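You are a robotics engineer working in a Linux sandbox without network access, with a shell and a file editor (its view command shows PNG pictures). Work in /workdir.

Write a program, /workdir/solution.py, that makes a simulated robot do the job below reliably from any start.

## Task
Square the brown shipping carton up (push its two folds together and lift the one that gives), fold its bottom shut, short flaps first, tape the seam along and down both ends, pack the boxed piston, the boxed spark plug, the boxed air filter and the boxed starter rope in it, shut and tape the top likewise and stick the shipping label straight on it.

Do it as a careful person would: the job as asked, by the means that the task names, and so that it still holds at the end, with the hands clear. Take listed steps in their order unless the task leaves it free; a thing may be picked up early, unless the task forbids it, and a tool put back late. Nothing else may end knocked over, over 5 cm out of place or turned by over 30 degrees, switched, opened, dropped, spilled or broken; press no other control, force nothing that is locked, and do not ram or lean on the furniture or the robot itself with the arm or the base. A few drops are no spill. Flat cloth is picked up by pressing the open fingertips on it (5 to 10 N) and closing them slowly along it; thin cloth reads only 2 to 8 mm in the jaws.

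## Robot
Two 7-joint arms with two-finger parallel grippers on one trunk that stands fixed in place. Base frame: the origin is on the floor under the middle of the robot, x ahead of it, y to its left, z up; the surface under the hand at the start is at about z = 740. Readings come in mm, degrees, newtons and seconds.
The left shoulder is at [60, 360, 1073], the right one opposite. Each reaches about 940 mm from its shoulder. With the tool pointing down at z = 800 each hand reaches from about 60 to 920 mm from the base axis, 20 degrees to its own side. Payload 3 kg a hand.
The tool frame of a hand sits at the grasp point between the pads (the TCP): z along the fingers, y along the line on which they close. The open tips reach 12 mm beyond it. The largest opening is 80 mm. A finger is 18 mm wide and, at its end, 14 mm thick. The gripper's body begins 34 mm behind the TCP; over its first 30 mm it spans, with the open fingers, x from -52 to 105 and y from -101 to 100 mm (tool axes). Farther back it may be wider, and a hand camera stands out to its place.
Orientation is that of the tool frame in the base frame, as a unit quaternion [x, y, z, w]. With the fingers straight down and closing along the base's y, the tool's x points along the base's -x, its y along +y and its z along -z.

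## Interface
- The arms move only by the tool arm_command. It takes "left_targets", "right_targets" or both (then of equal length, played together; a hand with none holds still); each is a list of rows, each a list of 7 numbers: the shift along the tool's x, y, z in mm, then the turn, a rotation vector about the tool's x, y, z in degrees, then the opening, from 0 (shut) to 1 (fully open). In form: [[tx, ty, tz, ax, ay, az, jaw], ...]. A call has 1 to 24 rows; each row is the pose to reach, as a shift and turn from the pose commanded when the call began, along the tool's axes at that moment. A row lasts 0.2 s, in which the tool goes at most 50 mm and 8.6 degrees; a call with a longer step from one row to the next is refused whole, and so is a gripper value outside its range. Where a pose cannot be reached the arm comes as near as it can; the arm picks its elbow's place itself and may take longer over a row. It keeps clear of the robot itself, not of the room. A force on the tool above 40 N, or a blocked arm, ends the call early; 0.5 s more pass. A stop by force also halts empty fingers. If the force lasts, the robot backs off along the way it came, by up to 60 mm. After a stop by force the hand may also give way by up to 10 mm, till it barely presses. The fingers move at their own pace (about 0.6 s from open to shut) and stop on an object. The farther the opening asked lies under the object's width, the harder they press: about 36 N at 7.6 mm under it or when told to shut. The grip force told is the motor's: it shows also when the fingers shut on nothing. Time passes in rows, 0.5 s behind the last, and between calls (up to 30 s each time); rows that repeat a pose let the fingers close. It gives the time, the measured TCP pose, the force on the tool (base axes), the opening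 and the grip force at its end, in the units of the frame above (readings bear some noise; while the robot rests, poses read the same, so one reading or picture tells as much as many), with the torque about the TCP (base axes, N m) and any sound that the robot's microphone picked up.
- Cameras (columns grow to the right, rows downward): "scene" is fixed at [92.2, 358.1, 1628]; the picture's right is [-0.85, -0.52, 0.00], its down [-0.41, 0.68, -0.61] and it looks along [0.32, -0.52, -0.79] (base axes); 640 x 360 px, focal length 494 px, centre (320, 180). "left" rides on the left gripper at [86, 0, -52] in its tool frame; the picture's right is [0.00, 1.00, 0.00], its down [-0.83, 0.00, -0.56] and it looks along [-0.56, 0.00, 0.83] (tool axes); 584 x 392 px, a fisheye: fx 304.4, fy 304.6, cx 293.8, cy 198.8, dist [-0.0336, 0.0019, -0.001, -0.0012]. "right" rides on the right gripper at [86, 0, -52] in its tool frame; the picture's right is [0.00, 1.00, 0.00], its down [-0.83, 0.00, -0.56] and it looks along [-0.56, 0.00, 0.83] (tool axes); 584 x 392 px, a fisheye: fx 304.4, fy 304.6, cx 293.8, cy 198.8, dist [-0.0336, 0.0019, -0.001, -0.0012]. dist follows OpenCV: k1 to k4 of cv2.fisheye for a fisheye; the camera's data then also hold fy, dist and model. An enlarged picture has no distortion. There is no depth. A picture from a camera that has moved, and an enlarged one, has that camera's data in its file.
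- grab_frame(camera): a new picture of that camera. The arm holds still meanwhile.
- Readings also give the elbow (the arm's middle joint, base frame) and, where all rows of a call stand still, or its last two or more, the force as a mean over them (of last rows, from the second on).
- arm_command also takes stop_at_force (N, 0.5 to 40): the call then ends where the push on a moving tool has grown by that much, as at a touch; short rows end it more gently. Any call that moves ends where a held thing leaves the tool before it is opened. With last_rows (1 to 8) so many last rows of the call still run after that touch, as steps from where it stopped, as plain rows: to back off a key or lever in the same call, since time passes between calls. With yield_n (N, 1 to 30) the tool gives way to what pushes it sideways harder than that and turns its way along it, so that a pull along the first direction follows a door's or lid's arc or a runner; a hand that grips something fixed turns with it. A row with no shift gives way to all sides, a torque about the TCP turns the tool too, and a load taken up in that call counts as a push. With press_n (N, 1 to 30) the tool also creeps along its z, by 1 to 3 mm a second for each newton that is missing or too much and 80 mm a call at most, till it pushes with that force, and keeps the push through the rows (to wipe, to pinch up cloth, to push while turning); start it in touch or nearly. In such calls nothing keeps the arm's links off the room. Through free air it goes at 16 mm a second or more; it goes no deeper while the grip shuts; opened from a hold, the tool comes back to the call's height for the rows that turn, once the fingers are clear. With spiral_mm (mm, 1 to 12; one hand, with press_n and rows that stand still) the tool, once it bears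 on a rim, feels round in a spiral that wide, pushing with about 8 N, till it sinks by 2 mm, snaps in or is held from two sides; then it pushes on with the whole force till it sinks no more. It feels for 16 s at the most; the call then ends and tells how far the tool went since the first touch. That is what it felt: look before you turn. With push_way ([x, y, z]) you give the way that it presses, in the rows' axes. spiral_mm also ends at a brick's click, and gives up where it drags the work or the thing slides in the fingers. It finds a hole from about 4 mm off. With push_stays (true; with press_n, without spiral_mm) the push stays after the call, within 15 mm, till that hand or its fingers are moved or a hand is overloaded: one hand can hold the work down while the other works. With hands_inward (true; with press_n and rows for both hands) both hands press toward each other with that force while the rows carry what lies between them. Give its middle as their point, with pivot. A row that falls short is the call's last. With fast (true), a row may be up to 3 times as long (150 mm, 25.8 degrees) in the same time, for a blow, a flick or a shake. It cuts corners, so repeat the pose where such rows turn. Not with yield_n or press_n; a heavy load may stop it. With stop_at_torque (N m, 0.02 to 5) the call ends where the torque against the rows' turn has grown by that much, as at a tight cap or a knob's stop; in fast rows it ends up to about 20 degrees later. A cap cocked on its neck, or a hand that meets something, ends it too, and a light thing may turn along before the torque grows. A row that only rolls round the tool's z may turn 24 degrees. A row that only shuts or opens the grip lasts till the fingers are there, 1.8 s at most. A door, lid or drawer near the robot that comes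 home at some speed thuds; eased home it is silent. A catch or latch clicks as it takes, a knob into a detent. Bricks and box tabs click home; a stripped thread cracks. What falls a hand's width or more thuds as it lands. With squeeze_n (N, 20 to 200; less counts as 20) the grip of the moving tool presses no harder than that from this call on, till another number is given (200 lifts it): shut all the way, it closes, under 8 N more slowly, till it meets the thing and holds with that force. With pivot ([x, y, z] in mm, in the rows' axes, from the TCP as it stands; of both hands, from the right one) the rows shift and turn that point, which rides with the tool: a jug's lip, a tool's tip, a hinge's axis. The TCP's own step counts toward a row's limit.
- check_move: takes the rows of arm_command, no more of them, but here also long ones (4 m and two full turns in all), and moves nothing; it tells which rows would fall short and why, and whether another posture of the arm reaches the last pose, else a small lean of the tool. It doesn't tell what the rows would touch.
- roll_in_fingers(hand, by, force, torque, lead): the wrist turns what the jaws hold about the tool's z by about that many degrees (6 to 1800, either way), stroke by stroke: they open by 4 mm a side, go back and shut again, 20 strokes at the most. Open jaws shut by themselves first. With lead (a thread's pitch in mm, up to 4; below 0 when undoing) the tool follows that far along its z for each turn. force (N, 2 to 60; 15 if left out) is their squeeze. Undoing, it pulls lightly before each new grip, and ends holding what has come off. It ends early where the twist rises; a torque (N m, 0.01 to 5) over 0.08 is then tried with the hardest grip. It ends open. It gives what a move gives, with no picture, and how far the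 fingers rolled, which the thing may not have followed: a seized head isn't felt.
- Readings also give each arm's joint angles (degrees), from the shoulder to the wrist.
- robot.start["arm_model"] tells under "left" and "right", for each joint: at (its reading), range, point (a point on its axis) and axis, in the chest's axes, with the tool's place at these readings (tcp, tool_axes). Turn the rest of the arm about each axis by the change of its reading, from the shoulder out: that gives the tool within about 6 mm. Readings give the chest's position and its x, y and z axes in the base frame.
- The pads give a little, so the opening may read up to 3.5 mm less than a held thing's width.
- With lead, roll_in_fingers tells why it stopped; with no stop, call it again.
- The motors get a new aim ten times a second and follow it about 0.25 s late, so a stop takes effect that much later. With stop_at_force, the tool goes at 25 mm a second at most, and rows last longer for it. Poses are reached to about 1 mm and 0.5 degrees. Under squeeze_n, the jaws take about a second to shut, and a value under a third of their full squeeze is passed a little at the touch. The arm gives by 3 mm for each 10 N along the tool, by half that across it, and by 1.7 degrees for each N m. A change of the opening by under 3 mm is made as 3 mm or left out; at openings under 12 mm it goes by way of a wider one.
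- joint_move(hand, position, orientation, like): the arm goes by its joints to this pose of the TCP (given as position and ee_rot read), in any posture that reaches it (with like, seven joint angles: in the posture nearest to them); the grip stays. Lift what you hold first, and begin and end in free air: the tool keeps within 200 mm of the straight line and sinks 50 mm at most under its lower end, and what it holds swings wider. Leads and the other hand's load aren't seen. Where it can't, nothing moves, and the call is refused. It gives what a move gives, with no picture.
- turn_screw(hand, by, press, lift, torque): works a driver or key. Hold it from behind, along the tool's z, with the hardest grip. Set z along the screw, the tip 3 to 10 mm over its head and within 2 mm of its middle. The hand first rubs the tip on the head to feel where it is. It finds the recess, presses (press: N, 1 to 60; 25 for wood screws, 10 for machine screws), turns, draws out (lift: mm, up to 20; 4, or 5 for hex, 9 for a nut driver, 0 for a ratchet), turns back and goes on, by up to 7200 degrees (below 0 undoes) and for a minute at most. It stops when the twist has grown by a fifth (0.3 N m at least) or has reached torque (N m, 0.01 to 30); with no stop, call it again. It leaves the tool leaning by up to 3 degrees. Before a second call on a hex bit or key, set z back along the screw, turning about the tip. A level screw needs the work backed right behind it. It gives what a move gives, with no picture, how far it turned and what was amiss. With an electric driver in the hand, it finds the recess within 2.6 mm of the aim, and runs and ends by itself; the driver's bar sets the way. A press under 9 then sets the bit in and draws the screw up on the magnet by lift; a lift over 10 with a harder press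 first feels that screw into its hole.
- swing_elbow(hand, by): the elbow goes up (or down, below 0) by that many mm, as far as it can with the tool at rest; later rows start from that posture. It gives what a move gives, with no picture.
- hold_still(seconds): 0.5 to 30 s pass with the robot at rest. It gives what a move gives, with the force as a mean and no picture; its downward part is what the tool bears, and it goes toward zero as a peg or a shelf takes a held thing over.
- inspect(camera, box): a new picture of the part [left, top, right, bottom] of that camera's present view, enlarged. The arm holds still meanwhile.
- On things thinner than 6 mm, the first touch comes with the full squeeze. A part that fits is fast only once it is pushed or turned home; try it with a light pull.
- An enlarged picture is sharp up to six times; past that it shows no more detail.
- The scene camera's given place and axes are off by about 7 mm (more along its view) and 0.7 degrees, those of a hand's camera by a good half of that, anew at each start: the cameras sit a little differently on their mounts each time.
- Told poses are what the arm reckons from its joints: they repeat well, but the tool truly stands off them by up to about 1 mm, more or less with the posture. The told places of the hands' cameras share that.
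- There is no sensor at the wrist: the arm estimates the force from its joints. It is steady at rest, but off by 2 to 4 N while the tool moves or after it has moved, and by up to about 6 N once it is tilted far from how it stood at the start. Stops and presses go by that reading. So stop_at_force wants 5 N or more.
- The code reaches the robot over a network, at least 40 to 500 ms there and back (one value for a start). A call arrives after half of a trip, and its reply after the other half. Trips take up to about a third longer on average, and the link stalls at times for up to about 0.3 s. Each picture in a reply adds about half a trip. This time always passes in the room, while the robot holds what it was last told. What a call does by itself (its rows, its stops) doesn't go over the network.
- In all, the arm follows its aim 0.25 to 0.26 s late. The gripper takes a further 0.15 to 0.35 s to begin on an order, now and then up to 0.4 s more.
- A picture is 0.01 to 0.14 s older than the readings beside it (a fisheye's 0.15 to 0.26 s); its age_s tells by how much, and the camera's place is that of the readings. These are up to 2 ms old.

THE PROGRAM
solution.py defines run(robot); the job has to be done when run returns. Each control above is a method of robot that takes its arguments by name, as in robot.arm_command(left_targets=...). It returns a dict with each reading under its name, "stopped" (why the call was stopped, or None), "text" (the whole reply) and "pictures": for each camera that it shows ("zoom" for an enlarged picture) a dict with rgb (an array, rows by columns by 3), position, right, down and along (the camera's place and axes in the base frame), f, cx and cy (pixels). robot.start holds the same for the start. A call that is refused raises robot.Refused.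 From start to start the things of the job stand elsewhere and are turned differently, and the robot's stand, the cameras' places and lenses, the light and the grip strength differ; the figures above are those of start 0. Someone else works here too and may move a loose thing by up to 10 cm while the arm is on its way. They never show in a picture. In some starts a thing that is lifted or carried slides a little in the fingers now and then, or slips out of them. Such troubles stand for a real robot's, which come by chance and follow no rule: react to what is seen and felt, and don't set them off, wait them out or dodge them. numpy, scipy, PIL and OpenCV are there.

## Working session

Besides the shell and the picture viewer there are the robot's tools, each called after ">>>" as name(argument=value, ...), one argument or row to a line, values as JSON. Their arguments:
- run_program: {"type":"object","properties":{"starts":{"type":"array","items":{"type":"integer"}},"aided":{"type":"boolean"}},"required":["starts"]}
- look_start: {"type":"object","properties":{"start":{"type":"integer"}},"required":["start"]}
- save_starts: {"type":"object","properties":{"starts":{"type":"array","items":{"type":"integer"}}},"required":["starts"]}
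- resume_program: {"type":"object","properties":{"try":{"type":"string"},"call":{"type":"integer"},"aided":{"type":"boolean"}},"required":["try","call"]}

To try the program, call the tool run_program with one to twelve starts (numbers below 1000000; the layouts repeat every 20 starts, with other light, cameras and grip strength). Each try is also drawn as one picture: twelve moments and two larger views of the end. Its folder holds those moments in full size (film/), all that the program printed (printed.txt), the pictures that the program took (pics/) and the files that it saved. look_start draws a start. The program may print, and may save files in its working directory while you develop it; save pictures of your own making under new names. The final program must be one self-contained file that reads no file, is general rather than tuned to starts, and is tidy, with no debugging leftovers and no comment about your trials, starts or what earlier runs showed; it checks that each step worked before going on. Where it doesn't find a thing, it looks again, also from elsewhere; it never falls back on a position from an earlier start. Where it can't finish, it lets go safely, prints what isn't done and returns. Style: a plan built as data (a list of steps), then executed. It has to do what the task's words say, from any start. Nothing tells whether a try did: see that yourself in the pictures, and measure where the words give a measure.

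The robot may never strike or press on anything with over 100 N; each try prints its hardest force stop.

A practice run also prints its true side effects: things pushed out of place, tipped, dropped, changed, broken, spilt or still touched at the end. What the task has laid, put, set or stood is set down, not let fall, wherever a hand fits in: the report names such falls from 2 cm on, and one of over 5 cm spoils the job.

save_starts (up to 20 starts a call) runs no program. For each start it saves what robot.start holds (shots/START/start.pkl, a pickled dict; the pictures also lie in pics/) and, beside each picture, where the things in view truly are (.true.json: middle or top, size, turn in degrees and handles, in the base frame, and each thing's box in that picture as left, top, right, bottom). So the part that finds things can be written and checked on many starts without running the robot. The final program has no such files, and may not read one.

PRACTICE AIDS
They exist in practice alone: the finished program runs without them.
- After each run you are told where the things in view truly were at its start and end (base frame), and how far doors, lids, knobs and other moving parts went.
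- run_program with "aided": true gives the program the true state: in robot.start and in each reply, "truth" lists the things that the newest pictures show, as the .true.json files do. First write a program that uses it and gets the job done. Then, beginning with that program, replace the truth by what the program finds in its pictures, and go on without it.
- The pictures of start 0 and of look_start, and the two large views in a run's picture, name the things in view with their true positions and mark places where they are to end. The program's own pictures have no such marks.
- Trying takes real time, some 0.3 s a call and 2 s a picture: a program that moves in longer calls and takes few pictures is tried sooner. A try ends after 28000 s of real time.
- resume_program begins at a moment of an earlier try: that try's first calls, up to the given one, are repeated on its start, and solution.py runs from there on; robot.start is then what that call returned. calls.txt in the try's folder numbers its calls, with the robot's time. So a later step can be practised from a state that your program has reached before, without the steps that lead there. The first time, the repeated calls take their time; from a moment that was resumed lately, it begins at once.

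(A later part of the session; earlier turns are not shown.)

>>> run_program(
  starts=[13],
  aided=true,
)

```text
start 13: the program ran to its end; ended at 46 s after 29 calls; force stops 0; side effects: none; picture: runs/013_start13/film.png
truly, at the start (base frame, mm): brown shipping carton middle [580.0, -95.0, 742.0], turned -90.0 degrees; boxed piston middle [519.0, 248.0, 768.0], turned -150.0 degrees; brown shipping carton inside top [535.0, -95.0, 828.0], turned -90.0 degrees; boxed spark plug middle [625.0, 142.0, 753.0], turned -115.0 degrees; boxed air filter middle [640.0, 289.0, 757.0], turned -136.0 degrees; boxed starter rope middle [502.0, 122.0, 755.0], turned 109.0 degrees; shipping label middle [720.0, 150.0, 815.0], turned -90.0 degrees; brown shipping carton back wall middle [580.0, -265.0, 752.0], turned to 178.0 degrees (shut 90.0, open 0.0); brown shipping carton back bottom flap middle [486.0, -265.0, 752.0], turned to 0.0 degrees (shut 90.0, open 0.0); brown shipping carton front bottom flap middle [486.0, -95.0, 742.0], turned to 0.0 degrees (shut 90.0, open 0.0); brown shipping carton back top flap middle [674.0, -265.0, 752.0], turned to 0.0 degrees (shut 90.0, open 0.0); brown shipping carton left wall middle [580.0, -60.0, 749.0], turned to 2.0 degrees (shut 90.0, open 0.0); brown shipping carton left bottom flap middle [490.0, -60.0, 749.0], turned to 0.0 degrees (shut 90.0, open 0.0); label feeder middle [746.0, 150.0, 777.0], turned -90.0 degrees; brown shipping carton front top flap middle [674.0, -95.0, 742.0], turned to 0.0 degrees (shut 90.0, open 0.0); brown shipping carton left top flap middle [670.0, -60.0, 749.0], turned to 0.0 degrees (shut 90.0, open 0.0)
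truly, at the end (base frame, mm): brown shipping carton inside top [535.0, -95.0, 828.0], turned -90.0 degrees; boxed spark plug middle [625.0, 142.0, 753.0], turned -115.0 degrees; boxed air filter middle [640.0, 289.0, 757.0], turned -136.0 degrees; boxed starter rope middle [502.0, 122.0, 755.0], turned 109.0 degrees; shipping label middle [720.0, 150.0, 815.0], turned -90.0 degrees; brown shipping carton left wall middle [580.0, -60.0, 749.0], turned to 2.0 degrees (shut 90.0, open 0.0); brown shipping carton left top flap middle [670.0, -60.0, 749.0], turned to 0.0 degrees (shut 90.0, open 0.0); brown shipping carton front top flap middle [674.0, -95.0, 742.0], turned to 0.0 degrees (shut 90.0, open 0.0); brown shipping carton back wall middle [580.0, -265.0, 752.0], turned to 178.0 degrees (shut 90.0, open 0.0); brown shipping carton back top flap middle [674.0, -265.0, 752.0], turned to 0.0 degrees (shut 90.0, open 0.0); brown shipping carton left bottom flap middle [490.0, -60.0, 749.0], turned to 0.0 degrees (shut 90.0, open 0.0); brown shipping carton front bottom flap middle [486.0, -95.0, 742.0], turned to 0.0 degrees (shut 90.0, open 0.0); brown shipping carton back bottom flap middle [486.0, -265.0, 752.0], turned to 0.0 degrees (shut 90.0, open 0.0); label feeder middle [746.0, 150.0, 777.0], turned -90.0 degrees; red tape gun middle [555.0, -563.0, 769.0], turned 24.0 degrees; carton leaflet middle [959.0, -230.0, 873.0], turned -90.0 degrees
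truly, parts that move: brown shipping carton back wall turns from 90 (shut) to 0 (open) degrees: 178 at the start, 178 to 178 on the way, 178 at the end; brown shipping carton back bottom flap turns from 90 (shut) to 0 (open) degrees: 0 at the start, 0 to 0 on the way, 0 at the end; brown shipping carton front bottom flap turns from 90 (shut) to 0 (open) degrees: 0 at the start, 0 to 0 on the way, 0 at the end; brown shipping carton back top flap turns from 90 (shut) to 0 (open) degrees: 0 at the start, 0 to 0 on the way, 0 at the end; brown shipping carton left wall turns from 90 (shut) to 0 (open) degrees: 2 at the start, 2 to 2 on the way, 2 at the end; brown shipping carton left bottom flap turns from 90 (shut) to 0 (open) degrees: 0 at the start, 0 to 0 on the way, 0 at the end; brown shipping carton front top flap turns from 90 (shut) to 0 (open) degrees: 0 at the start, 0 to 0 on the way, 0 at the end; brown shipping carton left top flap turns from 90 (shut) to 0 (open) degrees: 0 at the start, 0 to 0 on the way, 0 at the end
```

```bash
cd /workdir; dev/lg 60 220 | grep -v "T (\|T None"; dev/mv 3 1 g1 g2 l1 l3 l5 z
```

```text
runs/013_start13
[5.1]  right p[ 557.3 -524.2  769.4] F[-0.9  0.6 -0.8] T[-0.02, -0.22, -0.04] w43.9 ff0.0
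[7.4]  right p[ 557.2 -524.2  769.3] F[-1.   1.  -0.6] T[-0.08, -0.1, 0.03] w22.1 ff26.9
   gun in tool [-37.4  17.    0.4] [56.2 -0.   0.2] 0
[10.6]  right p[ 556.4 -524.8  869.5] F[-0.7  1.  -5.3] T[-0.16, 0.09, -0.28] w21.9 ff27.5
   gun in tool [-38.2  17.6   0.4] [55.4  0.6  0.7] 0
   > heard: thud
STOP stopped in row 5 (right hand): the held thing left the tool; the commanded pose is now the measured one
   gun in tool [  3.4 -39.4 181. ] [ 82.2 -90.8 181. ] 0
[20.6]  right p[ 711.9 -270.4 1043.8] F[-2.2 -1.7 -1.1] T[0.2, 0.05, -0.51] w0.0 ff21.5 q[-13.4  35.1   2.6  95.   81.6  97.6  49.7]
   gun in tool [-274.8 -156.9 -292.6] [-274.8 -233.9 -346.6] 0
[620.  -92.8 885. ]
[30.1]  left p[620.6 -93.5 883.8] F[2.  2.9 1.5] T[-0.01, 0.35, -0.17] w80.0 ff0.0 q[ 8.7 45.2 23.1 99.7 94.6 52.4 35.2]
[32.5]  right p[ 712.2 -270.   953.6] F[-1.4 -2.3 -1. ] T[0.28, 0.26, -0.44] w0.0 ff20.8
[34.5]  right p[ 711.9 -269.8  923.7] F[-1.9 -0.7 -0.8] T[0.18, 0.15, -0.29] w0.0 ff21.3
[35.8]  right p[ 712.  -270.   919.8] F[-1.1 -0.3 -1. ] T[0.29, 0.21, -0.37] w0.0 ff20.3
[38.1]  right p[ 682.  -270.6  920.4] F[-0.6 -0.4  0.3] T[0.05, 0.17, -0.28] w0.0 ff21.3
[40.5]  right p[ 652.2 -270.4  920.3] F[-0.2 -0.9 -0.2] T[-0.01, 0.2, -0.23] w0.0 ff20.9
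[42.9]  right p[ 622.1 -270.   920. ] F[-0.6 -1.8 -1.8] T[0.24, 0.2, -0.38] w0.0 ff21.5
   gun in tool [-151.   -65.9 -293.3] [-151.  -142.7 -347.6] 0
[45.2]  right p[ 592.5 -270.2  920.5] F[ 0.3 -1.2 -0.9] T[0.15, 0.19, -0.17] w0.0 ff21.0
   gun in tool [-151.5  -36.3 -292.9] [-151.5 -113.1 -347.3] 0
```

View /workdir/tmp/a.png

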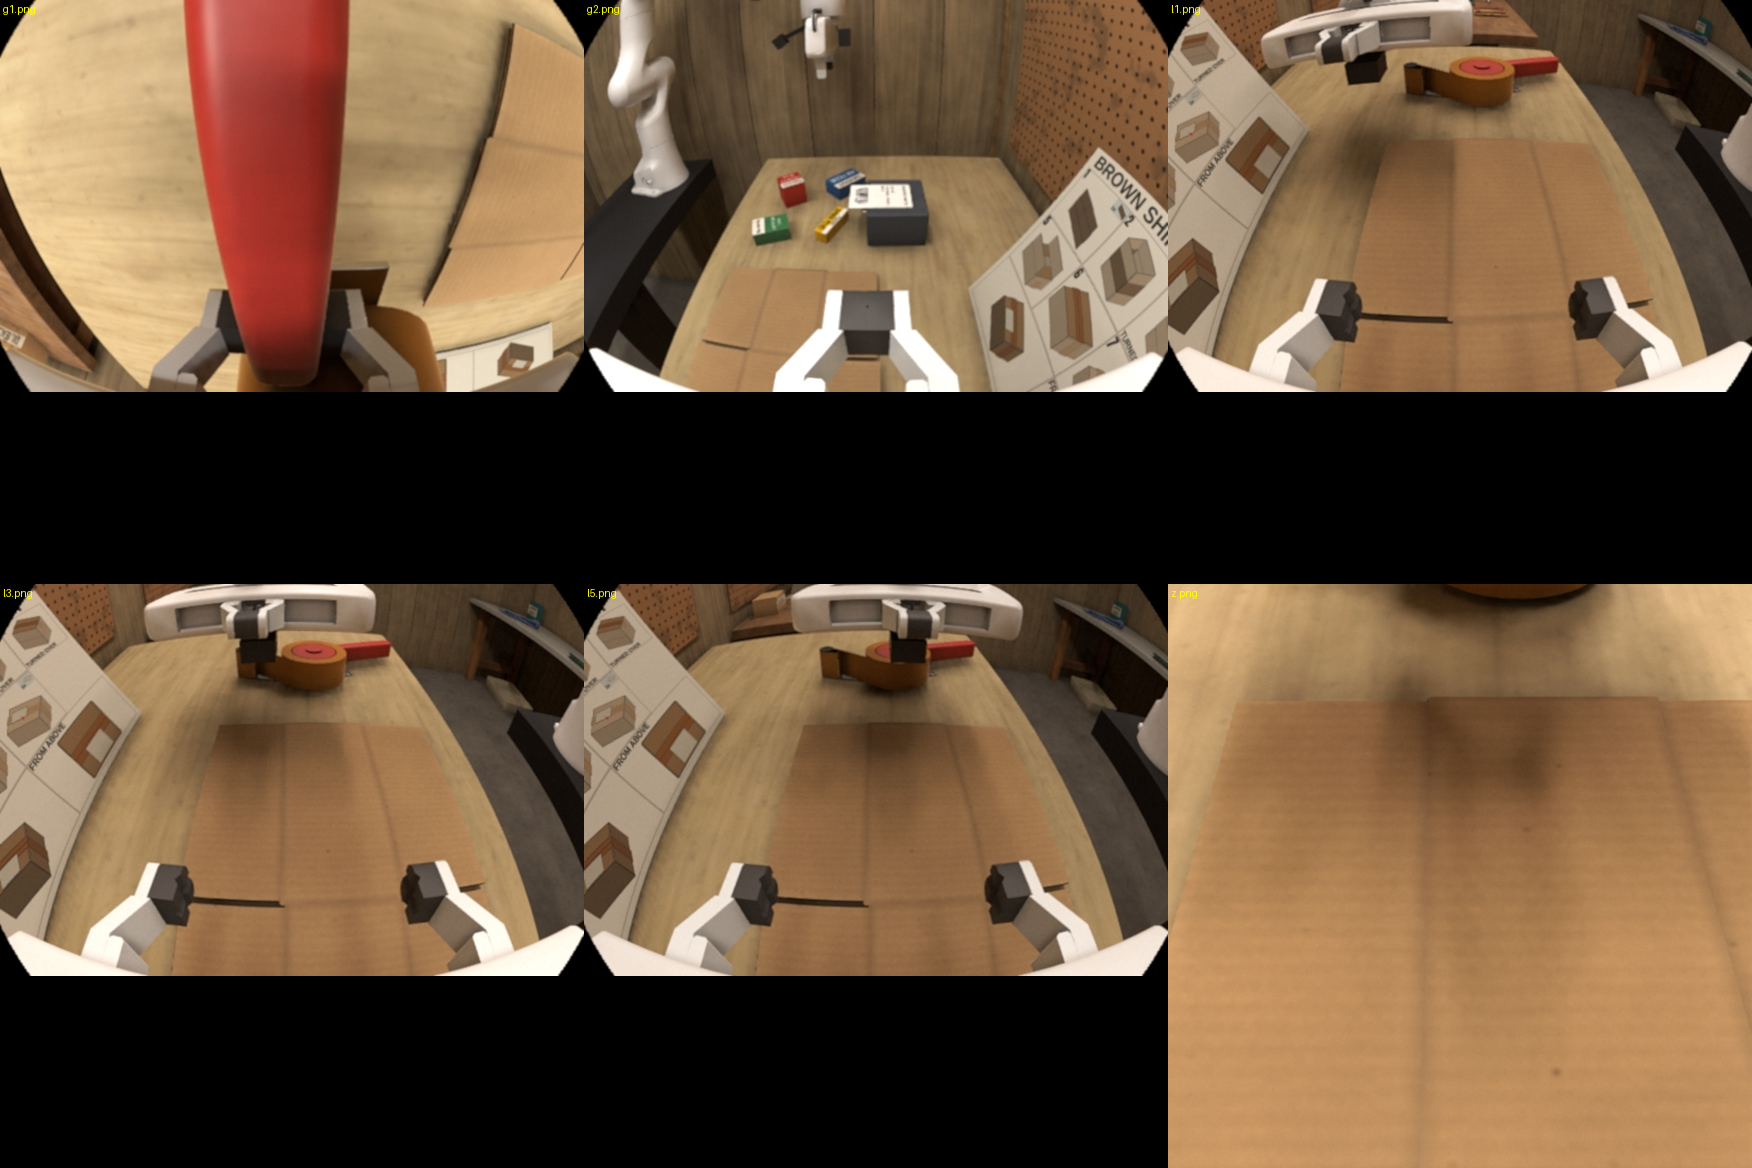

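>>> run_program(
  starts=[33,53],
  aided=true,
)

```text
start 33: the program ran to its end; ended at 59 s after 29 calls; force stops 0; side effects: parcel gun is still touched; picture: runs/014_start33/film.png
truly, at the start (base frame, mm): brown shipping carton middle [580.0, -95.0, 742.0], turned -90.0 degrees; boxed piston middle [519.0, 248.0, 768.0], turned -150.0 degrees; brown shipping carton inside top [535.0, -95.0, 828.0], turned -90.0 degrees; boxed spark plug middle [625.0, 142.0, 753.0], turned -115.0 degrees; boxed air filter middle [640.0, 289.0, 757.0], turned -136.0 degrees; boxed starter rope middle [502.0, 122.0, 755.0], turned 109.0 degrees; shipping label middle [720.0, 150.0, 815.0], turned -90.0 degrees; brown shipping carton back top flap middle [674.0, -265.0, 752.0], turned to 0.0 degrees (shut 90.0, open 0.0); brown shipping carton back wall middle [580.0, -265.0, 752.0], turned to 178.0 degrees (shut 90.0, open 0.0); brown shipping carton front top flap middle [674.0, -95.0, 742.0], turned to 0.0 degrees (shut 90.0, open 0.0); brown shipping carton left top flap middle [670.0, -60.0, 749.0], turned to 0.0 degrees (shut 90.0, open 0.0); brown shipping carton left wall middle [580.0, -60.0, 749.0], turned to 2.0 degrees (shut 90.0, open 0.0); brown shipping carton back bottom flap middle [486.0, -265.0, 752.0], turned to 0.0 degrees (shut 90.0, open 0.0); carton leaflet middle [959.0, -230.0, 873.0], turned -90.0 degrees; label feeder middle [746.0, 150.0, 777.0], turned -90.0 degrees; brown shipping carton front bottom flap middle [486.0, -95.0, 742.0], turned to 0.0 degrees (shut 90.0, open 0.0)
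truly, at the end (base frame, mm): boxed piston middle [519.0, 248.0, 768.0], turned -150.0 degrees; brown shipping carton inside top [535.0, -98.0, 833.0], turned -90.0 degrees; boxed starter rope middle [502.0, 122.0, 755.0], turned 109.0 degrees; red tape gun middle [610.0, -269.0, 905.0], turned 119.0 degrees; brown shipping carton left wall middle [580.0, -60.0, 754.0], turned to 2.0 degrees (shut 90.0, open 0.0); brown shipping carton left top flap middle [670.0, -60.0, 754.0], turned to 0.0 degrees (shut 90.0, open 0.0); brown shipping carton front top flap middle [674.0, -95.0, 746.0], turned to 0.0 degrees (shut 90.0, open 0.0); brown shipping carton left bottom flap middle [490.0, -60.0, 754.0], turned to 0.0 degrees (shut 90.0, open 0.0); brown shipping carton front bottom flap middle [486.0, -95.0, 746.0], turned to -0.0 degrees (shut 90.0, open 0.0); brown shipping carton back wall middle [580.0, -265.0, 750.0], turned to 178.0 degrees (shut 90.0, open 0.0); brown shipping carton back top flap middle [674.0, -265.0, 750.0], turned to 0.3 degrees (shut 90.0, open 0.0); brown shipping carton back bottom flap middle [486.0, -265.0, 750.0], turned to 0.0 degrees (shut 90.0, open 0.0); label feeder middle [746.0, 150.0, 777.0], turned -90.0 degrees; carton leaflet middle [959.0, -230.0, 873.0], turned -90.0 degrees
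truly, parts that move: brown shipping carton back top flap turns from 90 (shut) to 0 (open) degrees: 0 at the start, 0 to 0.4 on the way, 0.3 at the end; brown shipping carton back wall turns from 90 (shut) to 0 (open) degrees: 178 at the start, 178 to 178 on the way, 178 at the end; brown shipping carton front top flap turns from 90 (shut) to 0 (open) degrees: 0 at the start, 0 to 0 on the way, 0 at the end; brown shipping carton left top flap turns from 90 (shut) to 0 (open) degrees: 0 at the start, 0 to 0 on the way, 0 at the end; brown shipping carton left wall turns from 90 (shut) to 0 (open) degrees: 2 at the start, 2 to 2 on the way, 2 at the end; brown shipping carton back bottom flap turns from 90 (shut) to 0 (open) degrees: 0 at the start, 0 to 0 on the way, 0 at the end; brown shipping carton front bottom flap turns from 90 (shut) to 0 (open) degrees: 0 at the start, 0 to 0 on the way, -0 at the end; brown shipping carton left bottom flap turns from 90 (shut) to 0 (open) degrees: 0 at the start, 0 to 0 on the way, 0 at the end

start 53: the program ran to its end; ended at 53 s after 28 calls; force stops 0; side effects: parcel gun is still touched; picture: runs/014_start53/film.png
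truly, at the start (base frame, mm): brown shipping carton middle [580.0, -95.0, 742.0], turned -90.0 degrees; boxed piston middle [519.0, 248.0, 768.0], turned -150.0 degrees; brown shipping carton inside top [535.0, -95.0, 828.0], turned -90.0 degrees; boxed spark plug middle [625.0, 142.0, 753.0], turned -115.0 degrees; boxed air filter middle [640.0, 289.0, 757.0], turned -136.0 degrees; boxed starter rope middle [502.0, 122.0, 755.0], turned 109.0 degrees; shipping label middle [720.0, 150.0, 815.0], turned -90.0 degrees; brown shipping carton back wall middle [580.0, -265.0, 752.0], turned to 178.0 degrees (shut 90.0, open 0.0); brown shipping carton left wall middle [580.0, -60.0, 749.0], turned to 2.0 degrees (shut 90.0, open 0.0); brown shipping carton back bottom flap middle [486.0, -265.0, 752.0], turned to 0.0 degrees (shut 90.0, open 0.0); brown shipping carton front bottom flap middle [486.0, -95.0, 742.0], turned to 0.0 degrees (shut 90.0, open 0.0); brown shipping carton left bottom flap middle [490.0, -60.0, 749.0], turned to 0.0 degrees (shut 90.0, open 0.0); brown shipping carton back top flap middle [674.0, -265.0, 752.0], turned to 0.0 degrees (shut 90.0, open 0.0); brown shipping carton front top flap middle [674.0, -95.0, 742.0], turned to 0.0 degrees (shut 90.0, open 0.0); brown shipping carton left top flap middle [670.0, -60.0, 749.0], turned to 0.0 degrees (shut 90.0, open 0.0); label feeder middle [746.0, 150.0, 777.0], turned -90.0 degrees
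truly, at the end (base frame, mm): brown shipping carton middle [580.0, -95.0, 746.0], turned -90.0 degrees; boxed piston middle [519.0, 248.0, 768.0], turned -150.0 degrees; brown shipping carton inside top [535.0, -98.0, 833.0], turned -90.0 degrees; boxed spark plug middle [625.0, 142.0, 753.0], turned -115.0 degrees; boxed air filter middle [640.0, 289.0, 757.0], turned -136.0 degrees; shipping label middle [720.0, 150.0, 815.0], turned -90.0 degrees; red tape gun middle [609.0, -269.0, 905.0], turned 144.0 degrees; brown shipping carton back wall middle [580.0, -265.0, 750.0], turned to 178.0 degrees (shut 90.0, open 0.0); brown shipping carton left wall middle [580.0, -60.0, 754.0], turned to 2.0 degrees (shut 90.0, open 0.0); brown shipping carton left top flap middle [670.0, -60.0, 754.0], turned to 0.0 degrees (shut 90.0, open 0.0); brown shipping carton back top flap middle [674.0, -265.0, 750.0], turned to 0.3 degrees (shut 90.0, open 0.0); brown shipping carton back bottom flap middle [486.0, -265.0, 750.0], turned to 0.0 degrees (shut 90.0, open 0.0); brown shipping carton left bottom flap middle [490.0, -60.0, 754.0], turned to 0.0 degrees (shut 90.0, open 0.0); brown shipping carton front top flap middle [674.0, -95.0, 746.0], turned to 0.0 degrees (shut 90.0, open 0.0); brown shipping carton front bottom flap middle [486.0, -95.0, 746.0], turned to -0.0 degrees (shut 90.0, open 0.0); label feeder middle [746.0, 150.0, 777.0], turned -90.0 degrees
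truly, parts that move: brown shipping carton back wall turns from 90 (shut) to 0 (open) degrees: 178 at the start, 178 to 178 on the way, 178 at the end; brown shipping carton left wall turns from 90 (shut) to 0 (open) degrees: 2 at the start, 2 to 2 on the way, 2 at the end; brown shipping carton back bottom flap turns from 90 (shut) to 0 (open) degrees: 0 at the start, 0 to 0 on the way, 0 at the end; brown shipping carton front bottom flap turns from 90 (shut) to 0 (open) degrees: 0 at the start, 0 to 0 on the way, -0 at the end; brown shipping carton left bottom flap turns from 90 (shut) to 0 (open) degrees: 0 at the start, 0 to 0 on the way, 0 at the end; brown shipping carton back top flap turns from 90 (shut) to 0 (open) degrees: 0 at the start, 0 to 0.4 on the way, 0.3 at the end; brown shipping carton front top flap turns from 90 (shut) to 0 (open) degrees: 0 at the start, 0 to 0 on the way, 0 at the end; brown shipping carton left top flap turns from 90 (shut) to 0 (open) degrees: 0 at the start, 0 to 0 on the way, 0 at the end
```

```bash
cd /workdir; for d in runs/014* runs/015*; do cut -c1-150 $d/log.txt | grep -v "T (\|T None"; done; dev/mv 3 1 g1 g2 l1 l3 l5 z
```

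```text
[7.3]  right p[ 557.  -524.8  768.6] F[1.5 1.2 0.2] T[-0.06, 0.15, 0.08] w44.0 ff0.0
[9.9]  right p[ 556.9 -524.4  768.7] F[0.7 1.7 0.1] T[-0.26, -0.21, 0.09] w21.8 ff43.5
   gun in tool [-37.7  17.2  -0.2] [55.9  0.2 -0.4] 0
[14.0]  right p[ 557.1 -524.5  868.5] F[ 0.7 -0.6 -5.3] T[0.12, 0.32, -0.06] w21.8 ff42.7
   gun in tool [-37.5  17.3  -0.5] [56.2 -0.7 -0.5] 0
   gun in tool [-38.3  17.3  -0.5] [55.3  0.3 -0.6] 0
[27.7]  right p[ 712.3 -269.8 1043.9] F[-0.5  0.4 -3.4] T[-0.02, 0.54, -0.71] w21.8 ff42.8 q[-14.1  35.    3.6  95.   81.1  97.1  49.6]
   gun in tool [-37.9  16.7  -0.1] [56.1 -0.2 -0.3] 90
[620.  -92.8 885. ]
[38.5]  left p[620.1 -93.  885.1] F[ 5.3  2.1 -0.1] T[0.09, -0.37, -0.59] w79.9 ff0.0 q[12.3 44.  18.5 99.9 96.7 54.9 35.2]
[41.5]  right p[ 711.7 -269.7  953.8] F[-0.5  1.3 -1.7] T[-0.17, 0.56, -0.6] w21.8 ff43.6
STOP stopped in row 1 (right hand): the force on the tool changed by as much as was asked; the commanded pose now lies on the row's lin
[43.4]  right p[ 712.4 -270.2  942.4] F[ 0.1  1.5 -2.2] T[-0.15, 0.58, -0.45] w21.8 ff43.0
[45.0]  right p[ 712.2 -270.3  942.1] F[-0.4  1.2  3.8] T[-0.05, 0.76, -0.56] w21.8 ff43.3
[48.0]  right p[ 682.6 -269.9  942.3] F[1.1 2.2 6.2] T[0.18, 0.74, -0.5] w21.8 ff42.8
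   gun in tool [-37.3  17.5  -0.2] [55.7  0.3 -0.9] 90
[51.2]  right p[ 652.3 -269.5  942.4] F[0.4 1.8 9.3] T[0.08, 0.67, -0.71] w21.8 ff43.2
   gun in tool [-37.3  16.8   0.3] [55.6 -0.5 -0.2] 91
[54.3]  right p[ 622.4 -269.   942.6] F[0.6 1.2 8.8] T[0.03, 0.79, -0.76] w21.8 ff43.3
   gun in tool [-37.5  16.8  -0.2] [55.4 -0.6 -0.8] 91
[57.5]  right p[ 592.4 -269.1  942.4] F[2.  0.2 8.9] T[0.01, 0.67, -0.49] w21.8 ff43.1
   gun in tool [-37.4  17.7  -0. ] [55.6  0.5 -0.7] 90
[6.2]  right p[ 557.8 -524.2  769.2] F[0.5 0.  0.9] T[-0.18, 0.16, -0.17] w44.1 ff0.2
[8.7]  right p[ 557.6 -524.3  769.1] F[-1.6  0.6  4.5] T[0.09, 0.36, -0.09] w21.8 ff44.6
   gun in tool [-37.   17.1   0. ] [56.6  0.2  0.2] 0
[12.4]  right p[ 557.1 -524.6  868.8] F[ 0.3 -0.5 -4. ] T[-0.07, 0.3, -0.23] w21.8 ff45.5
   gun in tool [-36.5  17.4  -0.4] [57.1 -0.5  0.1] 0
   gun in tool [-36.   17.7  -0. ] [57.6 -0.1  0.1] 0
[24.9]  right p[ 712.6 -271.  1042.1] F[ 0.1  1.9 -1.6] T[-0.32, 0.14, -0.04] w21.8 ff44.7 q[-11.4  35.2   0.1  94.9  82.8  98.6  49.5]
   gun in tool [-36.1  16.4   0. ] [56.9 -0.6  0. ] 90
[620.  -92.8 885. ]
   > the left forearm leant on something, up to 78 N
STOP stopped in row 17 (left hand): the arm was blocked; the commanded pose is now the measured one
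[33.6]  left p[599.4 -27.2 944.7] F[-2.2  0.9 -0.4] T[-0.17, -0.2, 0.26] w80.0 ff0.1 q[ -34.    59.6   69.   111.8 -163.2   13.5  -38.5]
   > the left forearm leant on something, up to 14 N
[36.5]  right p[ 712.4 -269.1  952.1] F[ 2.   1.9 -0.6] T[-0.47, 0.13, 0.15] w21.8 ff44.8
STOP stopped in row 1 (right hand): the force on the tool changed by as much as was asked; the commanded pose now lies on the row's lin
[38.3]  right p[ 712.2 -269.2  941.8] F[1.3 0.9 1.2] T[-0.59, 0.22, 0.03] w21.8 ff44.5
[39.8]  right p[ 712.  -269.2  941.5] F[ 2.1 -0.1  7.7] T[-0.61, 0.27, 0.02] w21.8 ff45.2
   > the left forearm leant on something, up to 5 N
[42.8]  right p[ 682.7 -268.7  941.5] F[3.1 0.7 6.8] T[-0.17, 0.37, 0.01] w21.8 ff45.1
   gun in tool [-36.5  17.4  -0.4] [56.5  0.2 -0.1] 90
   > the left forearm leant on something, up to 5 N
[45.7]  right p[ 652.5 -268.9  941.6] F[2.3 0.9 8.8] T[-0.09, 0.42, 0.1] w21.8 ff45.3
   gun in tool [-36.5  17.7  -0.3] [56.4  0.2  0.3] 90
   > the left forearm leant on something, up to 6 N
[48.6]  right p[ 622.8 -269.1  941.7] F[ 3.5  0.6 10.5] T[-0.33, 0.38, 0.16] w21.8 ff45.0
   gun in tool [-36.7  17.3  -0.1] [57.3  0.1  0.4] 90
   > the left forearm leant on something, up to 6 N
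[51.5]  right p[ 592.3 -268.9  941.7] F[ 3.  -0.4 11. ] T[-0.4, 0.37, 0.08] w21.8 ff44.9
   gun in tool [-36.6  16.8  -0.3] [56.3  0.5  0.2] 90cut: 'runs/015*/log.txt': No such file or directory
```

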